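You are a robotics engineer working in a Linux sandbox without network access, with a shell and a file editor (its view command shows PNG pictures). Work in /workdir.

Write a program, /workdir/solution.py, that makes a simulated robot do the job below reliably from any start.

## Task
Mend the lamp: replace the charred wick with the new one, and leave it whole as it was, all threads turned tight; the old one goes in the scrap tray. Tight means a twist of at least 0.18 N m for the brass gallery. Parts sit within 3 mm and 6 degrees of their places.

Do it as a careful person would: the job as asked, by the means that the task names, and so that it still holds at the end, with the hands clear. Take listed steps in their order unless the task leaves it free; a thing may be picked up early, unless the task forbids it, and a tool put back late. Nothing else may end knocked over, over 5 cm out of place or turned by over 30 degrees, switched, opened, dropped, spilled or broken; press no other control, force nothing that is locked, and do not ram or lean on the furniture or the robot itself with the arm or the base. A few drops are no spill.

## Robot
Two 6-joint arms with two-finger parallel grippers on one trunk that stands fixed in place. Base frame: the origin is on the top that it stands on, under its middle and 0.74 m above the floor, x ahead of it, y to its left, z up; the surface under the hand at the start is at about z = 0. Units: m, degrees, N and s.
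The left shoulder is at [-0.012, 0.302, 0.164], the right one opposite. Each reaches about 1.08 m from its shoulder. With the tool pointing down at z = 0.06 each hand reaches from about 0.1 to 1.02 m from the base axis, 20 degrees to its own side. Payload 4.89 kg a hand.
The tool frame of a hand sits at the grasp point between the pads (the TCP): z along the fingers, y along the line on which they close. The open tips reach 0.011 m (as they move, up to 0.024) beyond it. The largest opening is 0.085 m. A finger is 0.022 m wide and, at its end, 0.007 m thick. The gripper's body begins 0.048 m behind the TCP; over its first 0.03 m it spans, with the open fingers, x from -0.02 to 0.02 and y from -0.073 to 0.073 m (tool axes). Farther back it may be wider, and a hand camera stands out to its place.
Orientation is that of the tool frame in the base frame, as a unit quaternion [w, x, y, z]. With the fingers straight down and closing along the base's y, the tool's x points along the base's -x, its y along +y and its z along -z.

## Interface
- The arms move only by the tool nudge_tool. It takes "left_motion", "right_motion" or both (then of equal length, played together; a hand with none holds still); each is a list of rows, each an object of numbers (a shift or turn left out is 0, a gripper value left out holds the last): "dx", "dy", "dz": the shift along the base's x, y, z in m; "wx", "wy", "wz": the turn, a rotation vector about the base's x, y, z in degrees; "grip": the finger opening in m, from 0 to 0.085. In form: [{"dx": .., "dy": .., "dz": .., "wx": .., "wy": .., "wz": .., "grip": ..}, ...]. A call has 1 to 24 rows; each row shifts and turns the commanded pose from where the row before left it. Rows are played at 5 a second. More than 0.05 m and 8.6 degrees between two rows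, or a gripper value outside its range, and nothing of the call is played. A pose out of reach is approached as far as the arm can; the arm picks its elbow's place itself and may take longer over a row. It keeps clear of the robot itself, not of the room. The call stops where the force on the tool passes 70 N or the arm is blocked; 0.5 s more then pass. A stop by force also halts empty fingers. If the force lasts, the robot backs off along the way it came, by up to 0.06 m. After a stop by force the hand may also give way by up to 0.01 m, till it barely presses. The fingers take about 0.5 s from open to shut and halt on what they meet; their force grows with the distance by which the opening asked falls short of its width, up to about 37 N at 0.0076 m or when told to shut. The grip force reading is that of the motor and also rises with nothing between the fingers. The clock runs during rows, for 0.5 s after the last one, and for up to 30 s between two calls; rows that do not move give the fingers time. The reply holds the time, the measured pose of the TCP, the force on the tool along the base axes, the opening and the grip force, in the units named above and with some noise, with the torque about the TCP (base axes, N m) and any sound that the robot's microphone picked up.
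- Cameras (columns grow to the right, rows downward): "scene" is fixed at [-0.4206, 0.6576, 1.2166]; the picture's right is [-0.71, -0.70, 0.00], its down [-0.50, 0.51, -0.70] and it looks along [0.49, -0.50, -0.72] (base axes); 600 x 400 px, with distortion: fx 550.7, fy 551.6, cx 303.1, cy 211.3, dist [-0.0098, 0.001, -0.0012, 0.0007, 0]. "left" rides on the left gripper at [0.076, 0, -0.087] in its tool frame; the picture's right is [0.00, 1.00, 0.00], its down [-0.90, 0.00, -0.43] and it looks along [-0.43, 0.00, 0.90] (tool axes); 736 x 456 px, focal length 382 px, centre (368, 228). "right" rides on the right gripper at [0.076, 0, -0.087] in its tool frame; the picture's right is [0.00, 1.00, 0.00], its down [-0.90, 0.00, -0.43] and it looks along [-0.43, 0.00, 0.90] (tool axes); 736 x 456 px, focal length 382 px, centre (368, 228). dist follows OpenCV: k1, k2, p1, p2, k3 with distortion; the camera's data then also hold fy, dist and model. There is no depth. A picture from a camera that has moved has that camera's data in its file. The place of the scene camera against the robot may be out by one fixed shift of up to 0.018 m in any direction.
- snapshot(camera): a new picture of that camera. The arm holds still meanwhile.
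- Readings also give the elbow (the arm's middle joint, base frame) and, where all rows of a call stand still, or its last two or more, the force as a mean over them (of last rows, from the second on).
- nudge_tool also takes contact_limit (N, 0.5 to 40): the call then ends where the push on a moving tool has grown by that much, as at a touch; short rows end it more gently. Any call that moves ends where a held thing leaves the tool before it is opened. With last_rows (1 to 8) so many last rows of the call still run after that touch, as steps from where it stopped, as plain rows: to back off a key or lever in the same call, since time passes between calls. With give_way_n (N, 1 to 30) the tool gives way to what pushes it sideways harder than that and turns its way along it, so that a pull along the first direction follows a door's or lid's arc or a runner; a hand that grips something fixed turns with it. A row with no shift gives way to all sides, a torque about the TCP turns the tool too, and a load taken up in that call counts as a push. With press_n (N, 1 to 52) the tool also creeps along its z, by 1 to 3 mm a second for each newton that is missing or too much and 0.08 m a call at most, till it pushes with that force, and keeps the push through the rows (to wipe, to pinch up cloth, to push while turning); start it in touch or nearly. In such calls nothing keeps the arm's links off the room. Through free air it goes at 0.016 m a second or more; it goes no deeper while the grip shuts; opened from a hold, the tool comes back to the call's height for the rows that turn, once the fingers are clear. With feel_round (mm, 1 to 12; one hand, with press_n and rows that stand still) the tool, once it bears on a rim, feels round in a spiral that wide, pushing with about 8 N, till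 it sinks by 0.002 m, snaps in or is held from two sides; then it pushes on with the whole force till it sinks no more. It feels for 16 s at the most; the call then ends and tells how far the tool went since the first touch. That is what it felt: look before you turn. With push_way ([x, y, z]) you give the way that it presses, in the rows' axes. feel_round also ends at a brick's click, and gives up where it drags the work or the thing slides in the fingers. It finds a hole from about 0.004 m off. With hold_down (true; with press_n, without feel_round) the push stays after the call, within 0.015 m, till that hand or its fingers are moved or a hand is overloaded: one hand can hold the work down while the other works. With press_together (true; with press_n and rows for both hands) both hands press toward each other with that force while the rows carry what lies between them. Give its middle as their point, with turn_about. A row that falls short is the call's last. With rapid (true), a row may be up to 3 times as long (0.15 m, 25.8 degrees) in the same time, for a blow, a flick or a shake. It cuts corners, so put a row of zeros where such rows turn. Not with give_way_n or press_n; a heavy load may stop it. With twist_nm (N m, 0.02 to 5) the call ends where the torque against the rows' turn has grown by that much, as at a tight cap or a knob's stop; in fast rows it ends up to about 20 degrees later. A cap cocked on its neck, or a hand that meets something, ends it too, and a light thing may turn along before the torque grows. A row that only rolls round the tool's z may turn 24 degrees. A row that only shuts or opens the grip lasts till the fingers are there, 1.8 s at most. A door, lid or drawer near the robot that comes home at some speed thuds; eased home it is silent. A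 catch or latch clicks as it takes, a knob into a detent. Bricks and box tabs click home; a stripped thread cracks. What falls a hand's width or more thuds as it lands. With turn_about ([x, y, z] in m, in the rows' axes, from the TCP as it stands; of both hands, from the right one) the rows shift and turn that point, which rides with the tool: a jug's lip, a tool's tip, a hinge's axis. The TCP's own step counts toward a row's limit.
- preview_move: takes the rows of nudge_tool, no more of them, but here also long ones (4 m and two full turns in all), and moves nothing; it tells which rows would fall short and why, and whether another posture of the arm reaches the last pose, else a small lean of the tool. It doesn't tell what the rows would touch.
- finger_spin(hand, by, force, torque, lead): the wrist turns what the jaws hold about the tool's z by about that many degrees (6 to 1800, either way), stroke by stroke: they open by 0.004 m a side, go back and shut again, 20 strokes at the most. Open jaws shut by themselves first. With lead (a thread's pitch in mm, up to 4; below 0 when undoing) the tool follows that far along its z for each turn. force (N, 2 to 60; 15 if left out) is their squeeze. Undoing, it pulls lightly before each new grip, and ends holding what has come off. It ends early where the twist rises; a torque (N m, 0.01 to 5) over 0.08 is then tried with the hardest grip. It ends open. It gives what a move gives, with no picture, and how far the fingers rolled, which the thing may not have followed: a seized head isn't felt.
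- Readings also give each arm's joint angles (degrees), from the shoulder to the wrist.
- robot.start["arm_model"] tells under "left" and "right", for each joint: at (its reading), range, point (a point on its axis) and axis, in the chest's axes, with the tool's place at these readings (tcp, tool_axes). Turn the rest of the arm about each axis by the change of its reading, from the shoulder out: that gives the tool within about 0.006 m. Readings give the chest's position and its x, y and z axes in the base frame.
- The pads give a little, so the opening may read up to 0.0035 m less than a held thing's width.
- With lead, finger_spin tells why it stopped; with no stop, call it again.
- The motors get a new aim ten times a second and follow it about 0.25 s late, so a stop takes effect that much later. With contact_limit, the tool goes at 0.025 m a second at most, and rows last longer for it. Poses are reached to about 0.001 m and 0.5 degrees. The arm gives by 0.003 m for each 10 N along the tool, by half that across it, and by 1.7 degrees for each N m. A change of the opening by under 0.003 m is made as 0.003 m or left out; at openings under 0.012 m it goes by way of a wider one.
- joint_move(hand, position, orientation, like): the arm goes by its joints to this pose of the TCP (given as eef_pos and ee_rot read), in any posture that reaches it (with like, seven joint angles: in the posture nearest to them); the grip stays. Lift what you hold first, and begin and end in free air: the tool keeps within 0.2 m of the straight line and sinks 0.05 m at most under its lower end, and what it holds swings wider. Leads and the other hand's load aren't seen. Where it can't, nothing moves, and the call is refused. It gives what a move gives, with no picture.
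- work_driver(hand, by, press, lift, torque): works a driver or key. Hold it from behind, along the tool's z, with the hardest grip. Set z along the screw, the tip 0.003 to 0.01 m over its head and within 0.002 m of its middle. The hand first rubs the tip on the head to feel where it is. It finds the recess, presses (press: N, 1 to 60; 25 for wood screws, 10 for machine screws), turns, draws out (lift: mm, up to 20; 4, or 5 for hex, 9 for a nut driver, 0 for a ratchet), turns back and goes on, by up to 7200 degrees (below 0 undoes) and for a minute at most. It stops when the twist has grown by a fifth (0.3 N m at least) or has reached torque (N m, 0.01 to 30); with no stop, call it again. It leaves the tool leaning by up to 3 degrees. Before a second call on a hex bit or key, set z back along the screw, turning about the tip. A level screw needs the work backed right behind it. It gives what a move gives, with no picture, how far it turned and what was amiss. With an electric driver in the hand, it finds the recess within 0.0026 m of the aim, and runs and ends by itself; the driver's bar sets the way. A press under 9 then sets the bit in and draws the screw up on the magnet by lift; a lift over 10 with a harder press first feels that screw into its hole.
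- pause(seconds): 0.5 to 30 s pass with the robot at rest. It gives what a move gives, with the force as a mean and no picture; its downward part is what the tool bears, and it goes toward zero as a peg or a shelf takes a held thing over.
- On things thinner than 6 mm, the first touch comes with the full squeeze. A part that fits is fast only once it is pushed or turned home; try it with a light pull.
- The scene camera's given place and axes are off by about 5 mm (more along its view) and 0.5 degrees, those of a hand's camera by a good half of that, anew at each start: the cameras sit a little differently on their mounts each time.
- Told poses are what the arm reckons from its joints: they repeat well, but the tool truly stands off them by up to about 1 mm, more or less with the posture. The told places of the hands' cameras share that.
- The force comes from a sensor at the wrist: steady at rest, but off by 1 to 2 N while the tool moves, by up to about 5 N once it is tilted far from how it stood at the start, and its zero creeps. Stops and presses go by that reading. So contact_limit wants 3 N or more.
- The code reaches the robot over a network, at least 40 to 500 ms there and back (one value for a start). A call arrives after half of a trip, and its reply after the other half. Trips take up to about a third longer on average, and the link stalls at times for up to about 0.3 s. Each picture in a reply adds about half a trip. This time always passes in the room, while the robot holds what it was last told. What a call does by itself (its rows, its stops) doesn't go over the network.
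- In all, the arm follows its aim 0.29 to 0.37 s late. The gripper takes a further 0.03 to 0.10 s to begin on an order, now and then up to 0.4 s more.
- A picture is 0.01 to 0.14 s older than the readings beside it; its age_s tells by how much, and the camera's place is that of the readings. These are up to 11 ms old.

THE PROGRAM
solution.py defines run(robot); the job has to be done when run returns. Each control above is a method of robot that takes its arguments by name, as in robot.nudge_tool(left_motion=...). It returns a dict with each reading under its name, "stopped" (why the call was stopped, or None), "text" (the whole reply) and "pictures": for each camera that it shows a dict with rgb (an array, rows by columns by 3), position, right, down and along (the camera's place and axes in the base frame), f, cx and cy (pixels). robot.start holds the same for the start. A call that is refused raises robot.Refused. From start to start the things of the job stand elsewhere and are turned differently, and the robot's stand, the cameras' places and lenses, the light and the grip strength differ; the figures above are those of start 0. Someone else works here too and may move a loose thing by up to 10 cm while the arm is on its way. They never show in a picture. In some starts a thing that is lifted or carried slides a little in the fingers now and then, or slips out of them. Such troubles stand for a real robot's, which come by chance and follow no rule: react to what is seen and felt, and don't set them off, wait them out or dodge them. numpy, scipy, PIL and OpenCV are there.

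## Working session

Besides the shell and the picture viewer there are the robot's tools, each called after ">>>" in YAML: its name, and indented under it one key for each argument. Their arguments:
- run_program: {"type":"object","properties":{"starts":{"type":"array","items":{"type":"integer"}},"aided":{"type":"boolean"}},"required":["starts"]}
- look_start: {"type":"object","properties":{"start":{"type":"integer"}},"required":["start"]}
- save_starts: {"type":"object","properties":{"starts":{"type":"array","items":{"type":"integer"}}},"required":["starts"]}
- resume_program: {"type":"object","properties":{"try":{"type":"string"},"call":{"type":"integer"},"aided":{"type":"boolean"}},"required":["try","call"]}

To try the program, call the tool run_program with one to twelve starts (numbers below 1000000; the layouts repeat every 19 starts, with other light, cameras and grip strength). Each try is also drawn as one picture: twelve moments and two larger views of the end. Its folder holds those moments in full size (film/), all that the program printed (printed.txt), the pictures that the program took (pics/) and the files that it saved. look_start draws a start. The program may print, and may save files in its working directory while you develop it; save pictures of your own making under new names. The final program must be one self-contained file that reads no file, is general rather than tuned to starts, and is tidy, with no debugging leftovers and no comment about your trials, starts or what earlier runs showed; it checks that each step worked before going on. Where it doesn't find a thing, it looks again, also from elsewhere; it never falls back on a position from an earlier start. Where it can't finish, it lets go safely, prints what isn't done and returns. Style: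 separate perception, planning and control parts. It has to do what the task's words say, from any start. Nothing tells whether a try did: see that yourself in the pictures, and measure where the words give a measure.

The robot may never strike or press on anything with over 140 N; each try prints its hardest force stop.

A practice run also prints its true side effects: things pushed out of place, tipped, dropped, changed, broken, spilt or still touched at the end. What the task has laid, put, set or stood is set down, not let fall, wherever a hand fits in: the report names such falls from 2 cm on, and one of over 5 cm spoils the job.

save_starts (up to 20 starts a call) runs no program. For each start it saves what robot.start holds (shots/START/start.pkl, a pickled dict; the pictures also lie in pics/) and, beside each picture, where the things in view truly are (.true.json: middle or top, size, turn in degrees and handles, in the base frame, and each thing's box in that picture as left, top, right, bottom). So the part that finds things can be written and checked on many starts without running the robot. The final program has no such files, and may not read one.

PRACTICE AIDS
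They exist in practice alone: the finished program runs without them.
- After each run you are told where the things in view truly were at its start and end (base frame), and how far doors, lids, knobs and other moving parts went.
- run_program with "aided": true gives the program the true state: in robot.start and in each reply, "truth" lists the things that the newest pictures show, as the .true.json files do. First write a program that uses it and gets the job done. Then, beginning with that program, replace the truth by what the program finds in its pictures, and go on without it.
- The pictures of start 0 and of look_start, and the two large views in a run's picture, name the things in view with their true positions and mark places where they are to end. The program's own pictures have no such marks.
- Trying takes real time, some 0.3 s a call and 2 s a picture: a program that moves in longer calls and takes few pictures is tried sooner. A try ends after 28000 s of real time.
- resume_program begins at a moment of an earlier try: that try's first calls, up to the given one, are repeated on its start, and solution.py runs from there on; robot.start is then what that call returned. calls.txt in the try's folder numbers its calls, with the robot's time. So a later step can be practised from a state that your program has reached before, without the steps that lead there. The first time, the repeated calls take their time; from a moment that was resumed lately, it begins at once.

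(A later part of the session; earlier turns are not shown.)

>>> run_program:
  starts: [258,259,260,261,262,263,264,265,266,267,268,269]
  aided: false

```text
start 258: the program ran to its end; ended at 574 s after 365 calls; force stops 0; side effects: none; picture: runs/057_start258/film.png
truly, at the start (base frame, m): new wick middle [0.243, 0.173, 0.018], turned 95.0 degrees; glass chimney middle [0.15, 0.0, 0.178], turned -90.0 degrees; green shade middle [0.15, 0.0, 0.159], turned -90.0 degrees; scrap tray top [0.087, -0.211, 0.004], turned -125.0 degrees; leaflet middle [0.457, 0.213, 0.133], turned -102.0 degrees
truly, at the end (base frame, m): new wick middle [0.15, -0.001, 0.103], turned 94.0 degrees; glass chimney middle [0.151, -0.001, 0.178], turned -90.0 degrees; green shade middle [0.15, -0.001, 0.159], turned -90.0 degrees; brass gallery middle [0.15, -0.001, 0.107], turned -57.0 degrees; charred wick middle [0.09, -0.214, 0.022], turned -76.0 degrees; scrap tray top [0.087, -0.211, 0.004], turned -125.0 degrees
The lamp is mended, its gallery tight at 0.30 N m; the charred wick is in the tray.

start 259: the program ran to its end; ended at 659 s after 388 calls; force stops 0; side effects: none; picture: runs/057_start259/film.png
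truly, at the start (base frame, m): new wick middle [0.142, 0.112, 0.018], turned 68.0 degrees; glass chimney middle [0.15, 0.0, 0.178], turned -90.0 degrees; green shade middle [0.15, 0.0, 0.159], turned -90.0 degrees; brass gallery middle [0.15, 0.0, 0.107], turned -90.0 degrees; scrap tray top [0.083, -0.22, 0.004], turned -110.0 degrees; leaflet middle [0.337, 0.415, 0.133], turned -80.0 degrees
truly, at the end (base frame, m): glass chimney middle [0.151, -0.001, 0.178], turned -88.0 degrees; green shade middle [0.15, -0.001, 0.159], turned -88.0 degrees; charred wick middle [0.086, -0.224, 0.022], turned -29.0 degrees; scrap tray top [0.083, -0.22, 0.004], turned -110.0 degrees
The lamp is mended, its gallery tight at 0.29 N m; the charred wick is in the tray.

start 260: the program ran to its end; ended at 642 s after 380 calls; force stops 0; side effects: none; picture: runs/057_start260/film.png
truly, at the start (base frame, m): new wick middle [0.277, 0.13, 0.018], turned 179.0 degrees; glass chimney middle [0.15, -0.05, 0.178], turned -90.0 degrees; green shade middle [0.15, -0.05, 0.159], turned -90.0 degrees; brass gallery middle [0.15, -0.05, 0.107], turned -90.0 degrees; scrap tray top [0.302, -0.237, 0.004], turned -78.0 degrees; leaflet middle [0.435, 0.148, 0.133], turned -93.0 degrees; scrap tray middle [0.302, -0.237, 0.013], turned -78.0 degrees
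truly, at the end (base frame, m): new wick middle [0.15, -0.052, 0.103], turned -80.0 degrees; glass chimney middle [0.15, -0.052, 0.178], turned -90.0 degrees; green shade middle [0.15, -0.053, 0.159], turned -90.0 degrees; charred wick middle [0.301, -0.24, 0.022], turned 156.0 degrees; scrap tray top [0.302, -0.237, 0.004], turned -78.0 degrees; scrap tray middle [0.302, -0.237, 0.013], turned -78.0 degrees; oil lamp font middle [0.149, -0.052, 0.065], turned -89.0 degrees
Setback: the gallery does not come off.
The lamp is mended, its gallery tight at 0.32 N m; the charred wick is in the tray.

start 261: the program ran to its end; ended at 628 s after 407 calls; force stops 0; side effects: none; picture: runs/057_start261/film.png
truly, at the start (base frame, m): new wick middle [0.001, 0.195, 0.018], turned -7.0 degrees; glass chimney middle [0.15, 0.1, 0.178], turned -90.0 degrees; green shade middle [0.15, 0.1, 0.159], turned -90.0 degrees; brass gallery middle [0.15, 0.1, 0.107], turned -90.0 degrees; scrap tray top [0.084, -0.196, 0.004], turned -121.0 degrees; leaflet middle [0.448, 0.265, 0.133], turned -104.0 degrees
truly, at the end (base frame, m): glass chimney middle [0.15, 0.102, 0.178], turned -90.0 degrees; green shade middle [0.149, 0.101, 0.159], turned -90.0 degrees; brass gallery middle [0.15, 0.101, 0.107], turned -114.0 degrees; charred wick middle [0.099, -0.171, 0.022], turned -171.0 degrees; scrap tray top [0.084, -0.196, 0.004], turned -121.0 degrees
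The lamp is mended, its gallery tight at 0.31 N m; the charred wick is in the tray.

start 262: the program ran to its end; ended at 677 s after 392 calls; force stops 0; side effects: none; picture: runs/057_start262/film.png
truly, at the start (base frame, m): new wick middle [0.171, 0.179, 0.018], turned -125.0 degrees; glass chimney middle [0.15, 0.05, 0.178], turned -90.0 degrees; green shade middle [0.15, 0.05, 0.159], turned -90.0 degrees; scrap tray top [0.148, -0.177, 0.004], turned -95.0 degrees; leaflet middle [0.482, 0.333, 0.133], turned -89.0 degrees
truly, at the end (base frame, m): new wick middle [0.148, 0.05, 0.103], turned -36.0 degrees; glass chimney middle [0.148, 0.05, 0.178], turned -89.0 degrees; green shade middle [0.149, 0.051, 0.159], turned -90.0 degrees; charred wick middle [0.149, -0.175, 0.022], turned 134.0 degrees; scrap tray top [0.148, -0.177, 0.004], turned -95.0 degrees
Setback: the gallery slipped out of the fingers.
Setback: the fingers did not shut on the new wick.
The lamp is mended, its gallery tight at 0.31 N m; the charred wick is in the tray.

start 263: the program ran to its end; ended at 635 s after 401 calls; force stops 0; side effects: none; picture: runs/057_start263/film.png
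truly, at the start (base frame, m): new wick middle [0.303, -0.018, 0.018], turned -85.0 degrees; glass chimney middle [0.15, 0.05, 0.178], turned -90.0 degrees; green shade middle [0.15, 0.05, 0.159], turned -90.0 degrees; scrap tray top [0.201, -0.174, 0.004], turned -107.0 degrees; leaflet middle [0.357, 0.436, 0.133], turned -91.0 degrees
truly, at the end (base frame, m): new wick middle [0.15, 0.049, 0.103], turned -69.0 degrees; glass chimney middle [0.151, 0.049, 0.178], turned -75.0 degrees; green shade middle [0.151, 0.049, 0.159], turned -90.0 degrees; brass gallery middle [0.15, 0.049, 0.107], turned -59.0 degrees; charred wick middle [0.199, -0.175, 0.022], turned 140.0 degrees; scrap tray top [0.201, -0.174, 0.004], turned -107.0 degrees; scrap tray middle [0.201, -0.174, 0.013], turned -107.0 degrees
The lamp is mended, its gallery tight at 0.28 N m; the charred wick is in the tray.

start 264: the program ran to its end; ended at 891 s after 553 calls; force stops 0; side effects: none; picture: runs/057_start264/film.png
truly, at the start (base frame, m): glass chimney middle [0.15, 0.1, 0.178], turned -90.0 degrees; green shade middle [0.15, 0.1, 0.159], turned -90.0 degrees; brass gallery middle [0.15, 0.1, 0.107], turned -90.0 degrees; scrap tray top [0.085, -0.183, 0.004], turned -84.0 degrees; leaflet middle [0.397, 0.399, 0.133], turned -81.0 degrees; oil lamp font middle [0.15, 0.1, 0.065], turned -90.0 degrees
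truly, at the end (base frame, m): new wick middle [0.149, 0.099, 0.103], turned 116.0 degrees; glass chimney middle [0.15, 0.099, 0.178], turned -58.0 degrees; green shade middle [0.15, 0.1, 0.159], turned -90.0 degrees; brass gallery middle [0.149, 0.099, 0.107], turned -54.0 degrees; charred wick middle [0.082, -0.154, 0.022], turned 56.0 degrees; scrap tray top [0.085, -0.182, 0.004], turned -84.0 degrees
Setback: the fingers did not shut on the new wick.
Setback: the thimble does not sit right.
Setback: the thimble does not sit right.
Setback: the chimney slipped out of the fingers.
The lamp is mended, its gallery tight at 0.29 N m; the charred wick is in the tray.

start 265: the program ran to its end; ended at 681 s after 397 calls; force stops 0; side effects: none; picture: runs/057_start265/film.png
truly, at the start (base frame, m): new wick middle [0.14, 0.224, 0.018], turned 83.0 degrees; glass chimney middle [0.15, 0.1, 0.178], turned -90.0 degrees; green shade middle [0.15, 0.1, 0.159], turned -90.0 degrees; brass gallery middle [0.15, 0.1, 0.107], turned -90.0 degrees; scrap tray top [0.242, -0.18, 0.004], turned -121.0 degrees; leaflet middle [0.423, 0.358, 0.133], turned -93.0 degrees
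truly, at the end (base frame, m): new wick middle [0.149, 0.099, 0.103], turned -123.0 degrees; glass chimney middle [0.149, 0.099, 0.178], turned -90.0 degrees; green shade middle [0.149, 0.099, 0.159], turned -90.0 degrees; charred wick middle [0.24, -0.179, 0.022], turned 100.0 degrees; scrap tray top [0.242, -0.18, 0.004], turned -121.0 degrees; scrap tray middle [0.242, -0.18, 0.013], turned -121.0 degrees
The lamp is mended, its gallery tight at 0.31 N m; the charred wick is in the tray.

start 266: the program ran to its end; ended at 679 s after 407 calls; force stops 0; side effects: none; picture: runs/057_start266/film.png
truly, at the start (base frame, m): new wick middle [0.015, 0.099, 0.018], turned -57.0 degrees; glass chimney middle [0.15, -0.05, 0.178], turned -90.0 degrees; green shade middle [0.15, -0.05, 0.159], turned -90.0 degrees; brass gallery middle [0.15, -0.05, 0.107], turned -90.0 degrees; scrap tray top [0.273, -0.262, 0.004], turned -114.0 degrees; leaflet middle [0.395, 0.311, 0.133], turned -73.0 degrees
truly, at the end (base frame, m): perforated thimble middle [0.149, -0.049, 0.133], turned -90.0 degrees; glass chimney middle [0.148, -0.049, 0.178], turned -90.0 degrees; green shade middle [0.149, -0.049, 0.159], turned -89.0 degrees; charred wick middle [0.275, -0.26, 0.022], turned 110.0 degrees; scrap tray top [0.273, -0.262, 0.004], turned -114.0 degrees; scrap tray middle [0.273, -0.262, 0.013], turned -114.0 degrees; oil lamp font middle [0.148, -0.049, 0.065], turned -91.0 degrees
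The lamp is mended, its gallery tight at 0.28 N m; the charred wick is in the tray.

start 267: the program ran to its end; ended at 660 s after 384 calls; force stops 0; side effects: none; picture: runs/057_start267/film.png
truly, at the start (base frame, m): new wick middle [0.269, 0.144, 0.018], turned 140.0 degrees; perforated thimble middle [0.15, 0.0, 0.133], turned -90.0 degrees; glass chimney middle [0.15, 0.0, 0.178], turned -90.0 degrees; green shade middle [0.15, 0.0, 0.159], turned -90.0 degrees; brass gallery middle [0.15, 0.0, 0.107], turned -90.0 degrees; scrap tray top [0.264, -0.187, 0.004], turned -120.0 degrees; leaflet middle [0.444, 0.34, 0.133], turned -96.0 degrees; scrap tray middle [0.264, -0.187, 0.013], turned -120.0 degrees
truly, at the end (base frame, m): new wick middle [0.149, 0.0, 0.103], turned -86.0 degrees; glass chimney middle [0.15, -0.001, 0.178], turned -89.0 degrees; green shade middle [0.149, -0.001, 0.159], turned -90.0 degrees; brass gallery middle [0.149, -0.001, 0.107], turned -74.0 degrees; charred wick middle [0.265, -0.189, 0.022], turned 106.0 degrees; scrap tray top [0.264, -0.187, 0.004], turned -120.0 degrees; scrap tray middle [0.264, -0.187, 0.013], turned -120.0 degrees
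The lamp is mended, its gallery tight at 0.33 N m; the charred wick is in the tray.

start 268: the program ran to its end; ended at 638 s after 355 calls; force stops 0; side effects: none; picture: runs/057_start268/film.png
truly, at the start (base frame, m): new wick middle [0.224, 0.214, 0.018], turned 58.0 degrees; glass chimney middle [0.15, 0.1, 0.178], turned -90.0 degrees; green shade middle [0.15, 0.1, 0.159], turned -90.0 degrees; brass gallery middle [0.15, 0.1, 0.107], turned -90.0 degrees; scrap tray top [0.278, -0.103, 0.004], turned -94.0 degrees; leaflet middle [0.406, 0.441, 0.133], turned -89.0 degrees; oil lamp font middle [0.15, 0.1, 0.065], turned -90.0 degrees; scrap tray middle [0.278, -0.103, 0.013], turned -94.0 degrees
truly, at the end (base frame, m): new wick middle [0.15, 0.1, 0.103], turned -41.0 degrees; glass chimney middle [0.151, 0.099, 0.178], turned -90.0 degrees; green shade middle [0.15, 0.1, 0.159], turned -94.0 degrees; brass gallery middle [0.15, 0.099, 0.107], turned -54.0 degrees; charred wick middle [0.279, -0.105, 0.022], turned 144.0 degrees; scrap tray top [0.278, -0.103, 0.004], turned -94.0 degrees; scrap tray middle [0.278, -0.103, 0.013], turned -94.0 degrees
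The lamp is mended, its gallery tight at 0.30 N m; the charred wick is in the tray.

start 269: the program ran to its end; ended at 588 s after 373 calls; force stops 0; side effects: none; picture: runs/057_start269/film.png
truly, at the start (base frame, m): new wick middle [0.203, 0.273, 0.018], turned 72.0 degrees; glass chimney middle [0.15, 0.1, 0.178], turned -90.0 degrees; green shade middle [0.15, 0.1, 0.159], turned -90.0 degrees; scrap tray top [0.09, -0.191, 0.004], turned -80.0 degrees; leaflet middle [0.411, 0.447, 0.133], turned -93.0 degrees; oil lamp font middle [0.15, 0.1, 0.065], turned -90.0 degrees
truly, at the end (base frame, m): new wick middle [0.15, 0.099, 0.103], turned -162.0 degrees; glass chimney middle [0.151, 0.099, 0.178], turned -90.0 degrees; green shade middle [0.15, 0.099, 0.159], turned -90.0 degrees; charred wick middle [0.085, -0.16, 0.022], turned 54.0 degrees; scrap tray top [0.09, -0.191, 0.004], turned -80.0 degrees
The lamp is mended, its gallery tight at 0.30 N m; the charred wick is in the tray.
```

View /workdir/runs/057_start264/film.png

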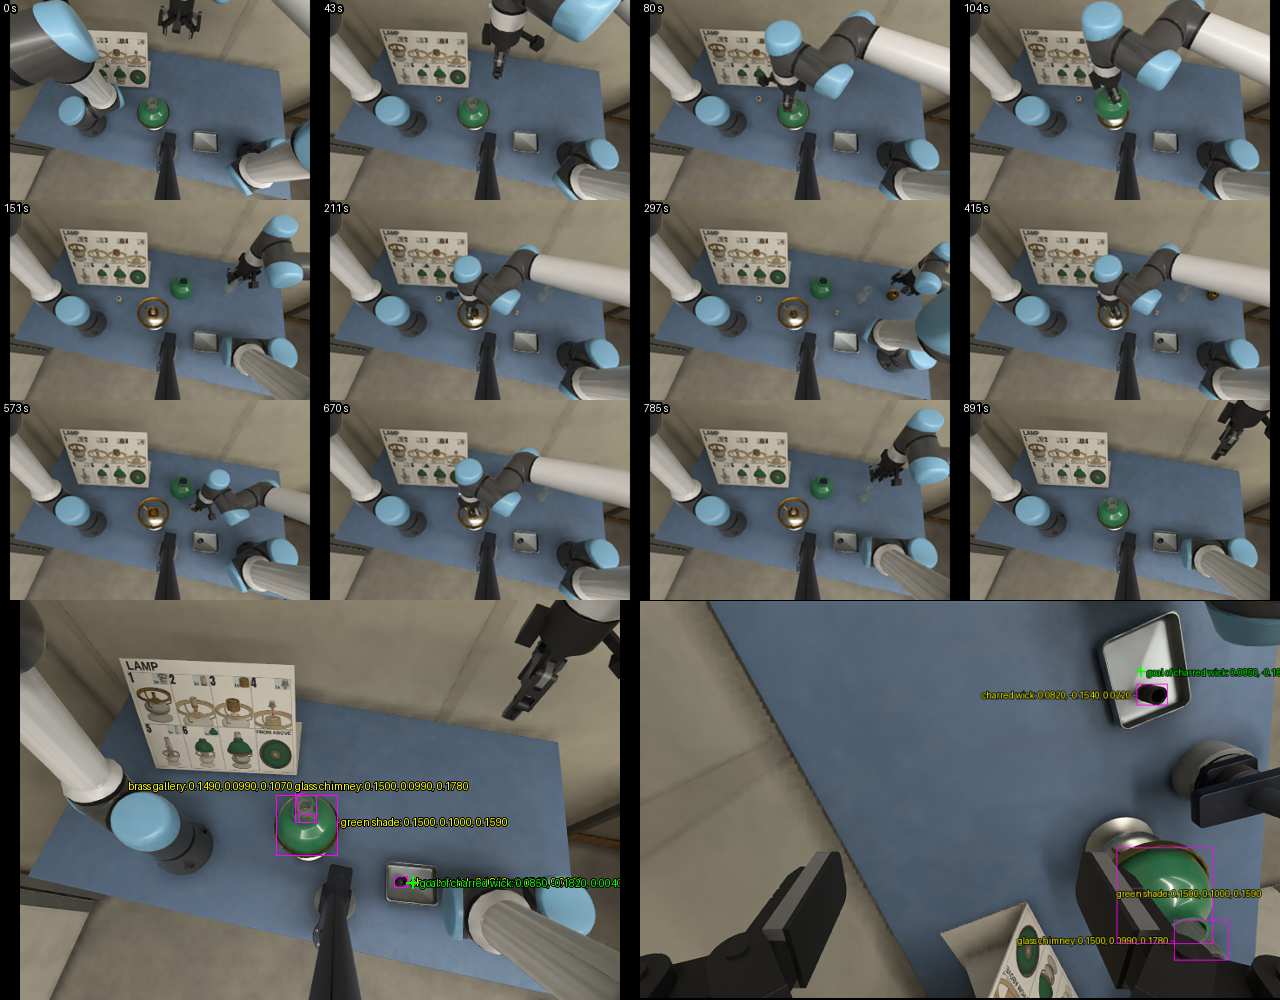

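```bash
cd /workdir && cp solution.py sol_057.py && ls runs/057_start264 runs/057_start264/film | head -40 && cat runs/057_start264/printed.txt
```

```text
runs/057_start264:
calls.txt
film
film.png
pics
printed.txt
solution.py

runs/057_start264/film:
00_0s.png
01_43s.png
02_80s.png
03_104s.png
04_151s.png
05_211s.png
06_297s.png
07_415s.png
08_573s.png
09_670s.png
10_785s.png
11_891s.png
Setback: the fingers did not shut on the new wick.
Setback: the thimble does not sit right.
Setback: the thimble does not sit right.
Setback: the chimney slipped out of the fingers.
The lamp is mended, its gallery tight at 0.29 N m; the charred wick is in the tray.
```

```bash
cd /workdir && cat mont.py && ls runs/057_start264/pics | grep right.png | wc -l && grep -n "snapshot" runs/057_start264/calls.txt | cut -c1-90 | tail -50; ls runs/057_start264/pics | grep right.png | tail -50 | tr '\n' ' '
```

```text
import sys,cv2,numpy as np
run=sys.argv[1]; ks=sys.argv[2:]
ims=[]
for k in ks:
    im=cv2.imread(f'runs/{run}/pics/{int(k):03d}_right.png'); im=cv2.resize(im,None,fx=0.62,fy=0.62,interpolation=cv2.INTER_AREA)
    cv2.putText(im,k,(5,20),0,0.7,(0,255,255),2); ims.append(im)
while len(ims)%3: ims.append(0*ims[0])
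cv2.imwrite('viz/a.png',np.vstack([np.hstack(ims[i:i+3]) for i in range(0,len(ims),3)]))
87
238:238 448.2 s snapshot
288:288 553.4 s snapshot
293:293 561.0 s snapshot
295:295 563.5 s snapshot
305:305 580.9 s snapshot
308:308 585.1 s snapshot
314:314 590.4 s snapshot
317:317 594.5 s snapshot
323:323 599.7 s snapshot
332:332 611.6 s snapshot
338:338 616.5 s snapshot
348:348 629.8 s snapshot
351:351 633.8 s snapshot
357:357 638.9 s snapshot
360:360 642.8 s snapshot
366:366 647.9 s snapshot
369:369 651.9 s snapshot
375:375 657.0 s snapshot
378:378 660.9 s snapshot
384:384 666.0 s snapshot
387:387 670.2 s snapshot
393:393 675.3 s snapshot
396:396 679.3 s snapshot
402:402 684.4 s snapshot
405:405 688.2 s snapshot
411:411 693.3 s snapshot
414:414 697.3 s snapshot
420:420 702.5 s snapshot
423:423 706.4 s snapshot
429:429 711.5 s snapshot
432:432 715.5 s snapshot
438:438 720.6 s snapshot
447:447 732.3 s snapshot
453:453 737.3 s snapshot
463:463 750.9 s snapshot
472:472 762.7 s snapshot
477:477 770.9 s snapshot
479:479 773.4 s snapshot
488:488 787.8 s snapshot
493:493 793.2 s snapshot
495:495 795.6 s snapshot
505:505 813.7 s snapshot
514:514 827.6 s snapshot
519:519 835.4 s snapshot
521:521 837.9 s snapshot
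531:531 854.3 s snapshot
535:535 859.7 s snapshot
545:545 880.1 s snapshot
549:549 885.2 s snapshot
550:550 885.9 s snapshot
279_right.png 333_right.png 338_right.png 340_right.png 351_right.png 354_right.png 360_right.png 363_right.png 369_right.png 379_right.png 385_right.png 395_right.png 398_right.png 405_right.png 408_right.png 414_right.png 417_right.png 423_right.png 426_right.png 432_right.png 435_right.png 442_right.png 445_right.png 451_right.png 454_right.png 460_right.png 463_right.png 469_right.png 473_right.png 479_right.png 482_right.png 488_right.png 497_right.png 503_right.png 514_right.png 523_right.png 528_right.png 530_right.png 540_right.png 545_right.png 547_right.png 557_right.png 567_right.png 572_right.png 574_right.png 584_right.png 588_right.png 599_right.png 603_right.png 604_right.png 
```

```bash
cd /workdir && python mont.py 057_start264 369 379 385 395 398 405 408 414 417 423 426 432 && cp viz/a.png viz/a1.png && python mont.py 057_start264 445 454 463 473 479 482 488 497 503 514 523 528 && cp viz/a.png viz/a2.png && sed -n 320,475p runs/057_start264/calls.txt | cut -c1-150
```

```text
320 597.9 s preview_move
321 598.1 s preview_move
322 599.4 s nudge_tool
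323 599.7 s snapshot
324 601.6 s nudge_tool
325 604.2 s nudge_tool
326 605.5 s nudge_tool
327 607.9 s nudge_tool
328 609.3 s nudge_tool
329 609.7 s preview_move
330 610.0 s preview_move
331 611.3 s nudge_tool
332 611.6 s snapshot
333 613.2 s nudge_tool
334 614.3 s nudge_tool
335 614.6 s preview_move
336 614.9 s preview_move
337 616.2 s nudge_tool
338 616.5 s snapshot
339 618.6 s nudge_tool
340 619.9 s nudge_tool
341 623.2 s nudge_tool
342 624.5 s nudge_tool
343 626.0 s nudge_tool
344 627.5 s nudge_tool
345 627.9 s preview_move
346 628.2 s preview_move
347 629.5 s nudge_tool
348 629.8 s snapshot
349 631.6 s nudge_tool
350 633.5 s nudge_tool
351 633.8 s snapshot
352 635.1 s nudge_tool
353 636.6 s nudge_tool
354 637.0 s preview_move
355 637.3 s preview_move
356 638.6 s nudge_tool
357 638.9 s snapshot
358 640.7 s nudge_tool
359 642.5 s nudge_tool
360 642.8 s snapshot
361 644.1 s nudge_tool
362 645.6 s nudge_tool
363 646.0 s preview_move
364 646.3 s preview_move
365 647.6 s nudge_tool
366 647.9 s snapshot
367 649.8 s nudge_tool
368 651.6 s nudge_tool
369 651.9 s snapshot
370 653.3 s nudge_tool
371 654.8 s nudge_tool
372 655.1 s preview_move
373 655.4 s preview_move
374 656.7 s nudge_tool
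375 657.0 s snapshot
376 658.9 s nudge_tool
377 660.6 s nudge_tool
378 660.9 s snapshot
379 662.3 s nudge_tool
380 663.8 s nudge_tool
381 664.1 s preview_move
382 664.4 s preview_move
383 665.7 s nudge_tool
384 666.0 s snapshot
385 667.9 s nudge_tool
386 669.7 s nudge_tool
387 670.2 s snapshot
388 671.6 s nudge_tool
389 673.1 s nudge_tool
390 673.4 s preview_move
391 673.7 s preview_move
392 675.0 s nudge_tool
393 675.3 s snapshot
394 677.2 s nudge_tool
395 679.0 s nudge_tool
396 679.3 s snapshot
397 680.6 s nudge_tool
398 682.1 s nudge_tool
399 682.5 s preview_move
400 682.8 s preview_move
401 684.1 s nudge_tool
402 684.4 s snapshot
403 686.2 s nudge_tool
404 687.9 s nudge_tool
405 688.2 s snapshot
406 689.5 s nudge_tool
407 691.0 s nudge_tool
408 691.4 s preview_move
409 691.7 s preview_move
410 693.0 s nudge_tool
411 693.3 s snapshot
412 695.1 s nudge_tool
413 697.0 s nudge_tool
414 697.3 s snapshot
415 698.7 s nudge_tool
416 700.2 s nudge_tool
417 700.5 s preview_move
418 700.9 s preview_move
419 702.2 s nudge_tool
420 702.5 s snapshot
421 704.4 s nudge_tool
422 706.1 s nudge_tool
423 706.4 s snapshot
424 707.8 s nudge_tool
425 709.3 s nudge_tool
426 709.6 s preview_move
427 709.9 s preview_move
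428 711.2 s nudge_tool
429 711.5 s snapshot
430 713.4 s nudge_tool
431 715.2 s nudge_tool
432 715.5 s snapshot
433 716.9 s nudge_tool
434 718.3 s nudge_tool
435 718.7 s preview_move
436 719.0 s preview_move
437 720.3 s nudge_tool
438 720.6 s snapshot
439 722.4 s nudge_tool
440 725.0 s nudge_tool
441 726.3 s nudge_tool
442 728.6 s nudge_tool
443 730.1 s nudge_tool
444 730.4 s preview_move
445 730.7 s preview_move
446 732.0 s nudge_tool
447 732.3 s snapshot
448 734.0 s nudge_tool
449 735.1 s nudge_tool
450 735.4 s preview_move
451 735.7 s preview_move
452 737.0 s nudge_tool
453 737.3 s snapshot
454 739.3 s nudge_tool
455 740.7 s nudge_tool
456 744.2 s nudge_tool
457 745.5 s nudge_tool
458 747.2 s nudge_tool
459 748.7 s nudge_tool
460 749.0 s preview_move
461 749.3 s preview_move
462 750.6 s nudge_tool
463 750.9 s snapshot
464 752.8 s nudge_tool
465 755.6 s nudge_tool
466 756.9 s nudge_tool
467 759.2 s nudge_tool
468 760.5 s nudge_tool
469 760.8 s preview_move
470 761.1 s preview_move
471 762.4 s nudge_tool
472 762.7 s snapshot
473 763.9 s preview_move
474 765.2 s nudge_tool
475 765.5 s preview_move
```

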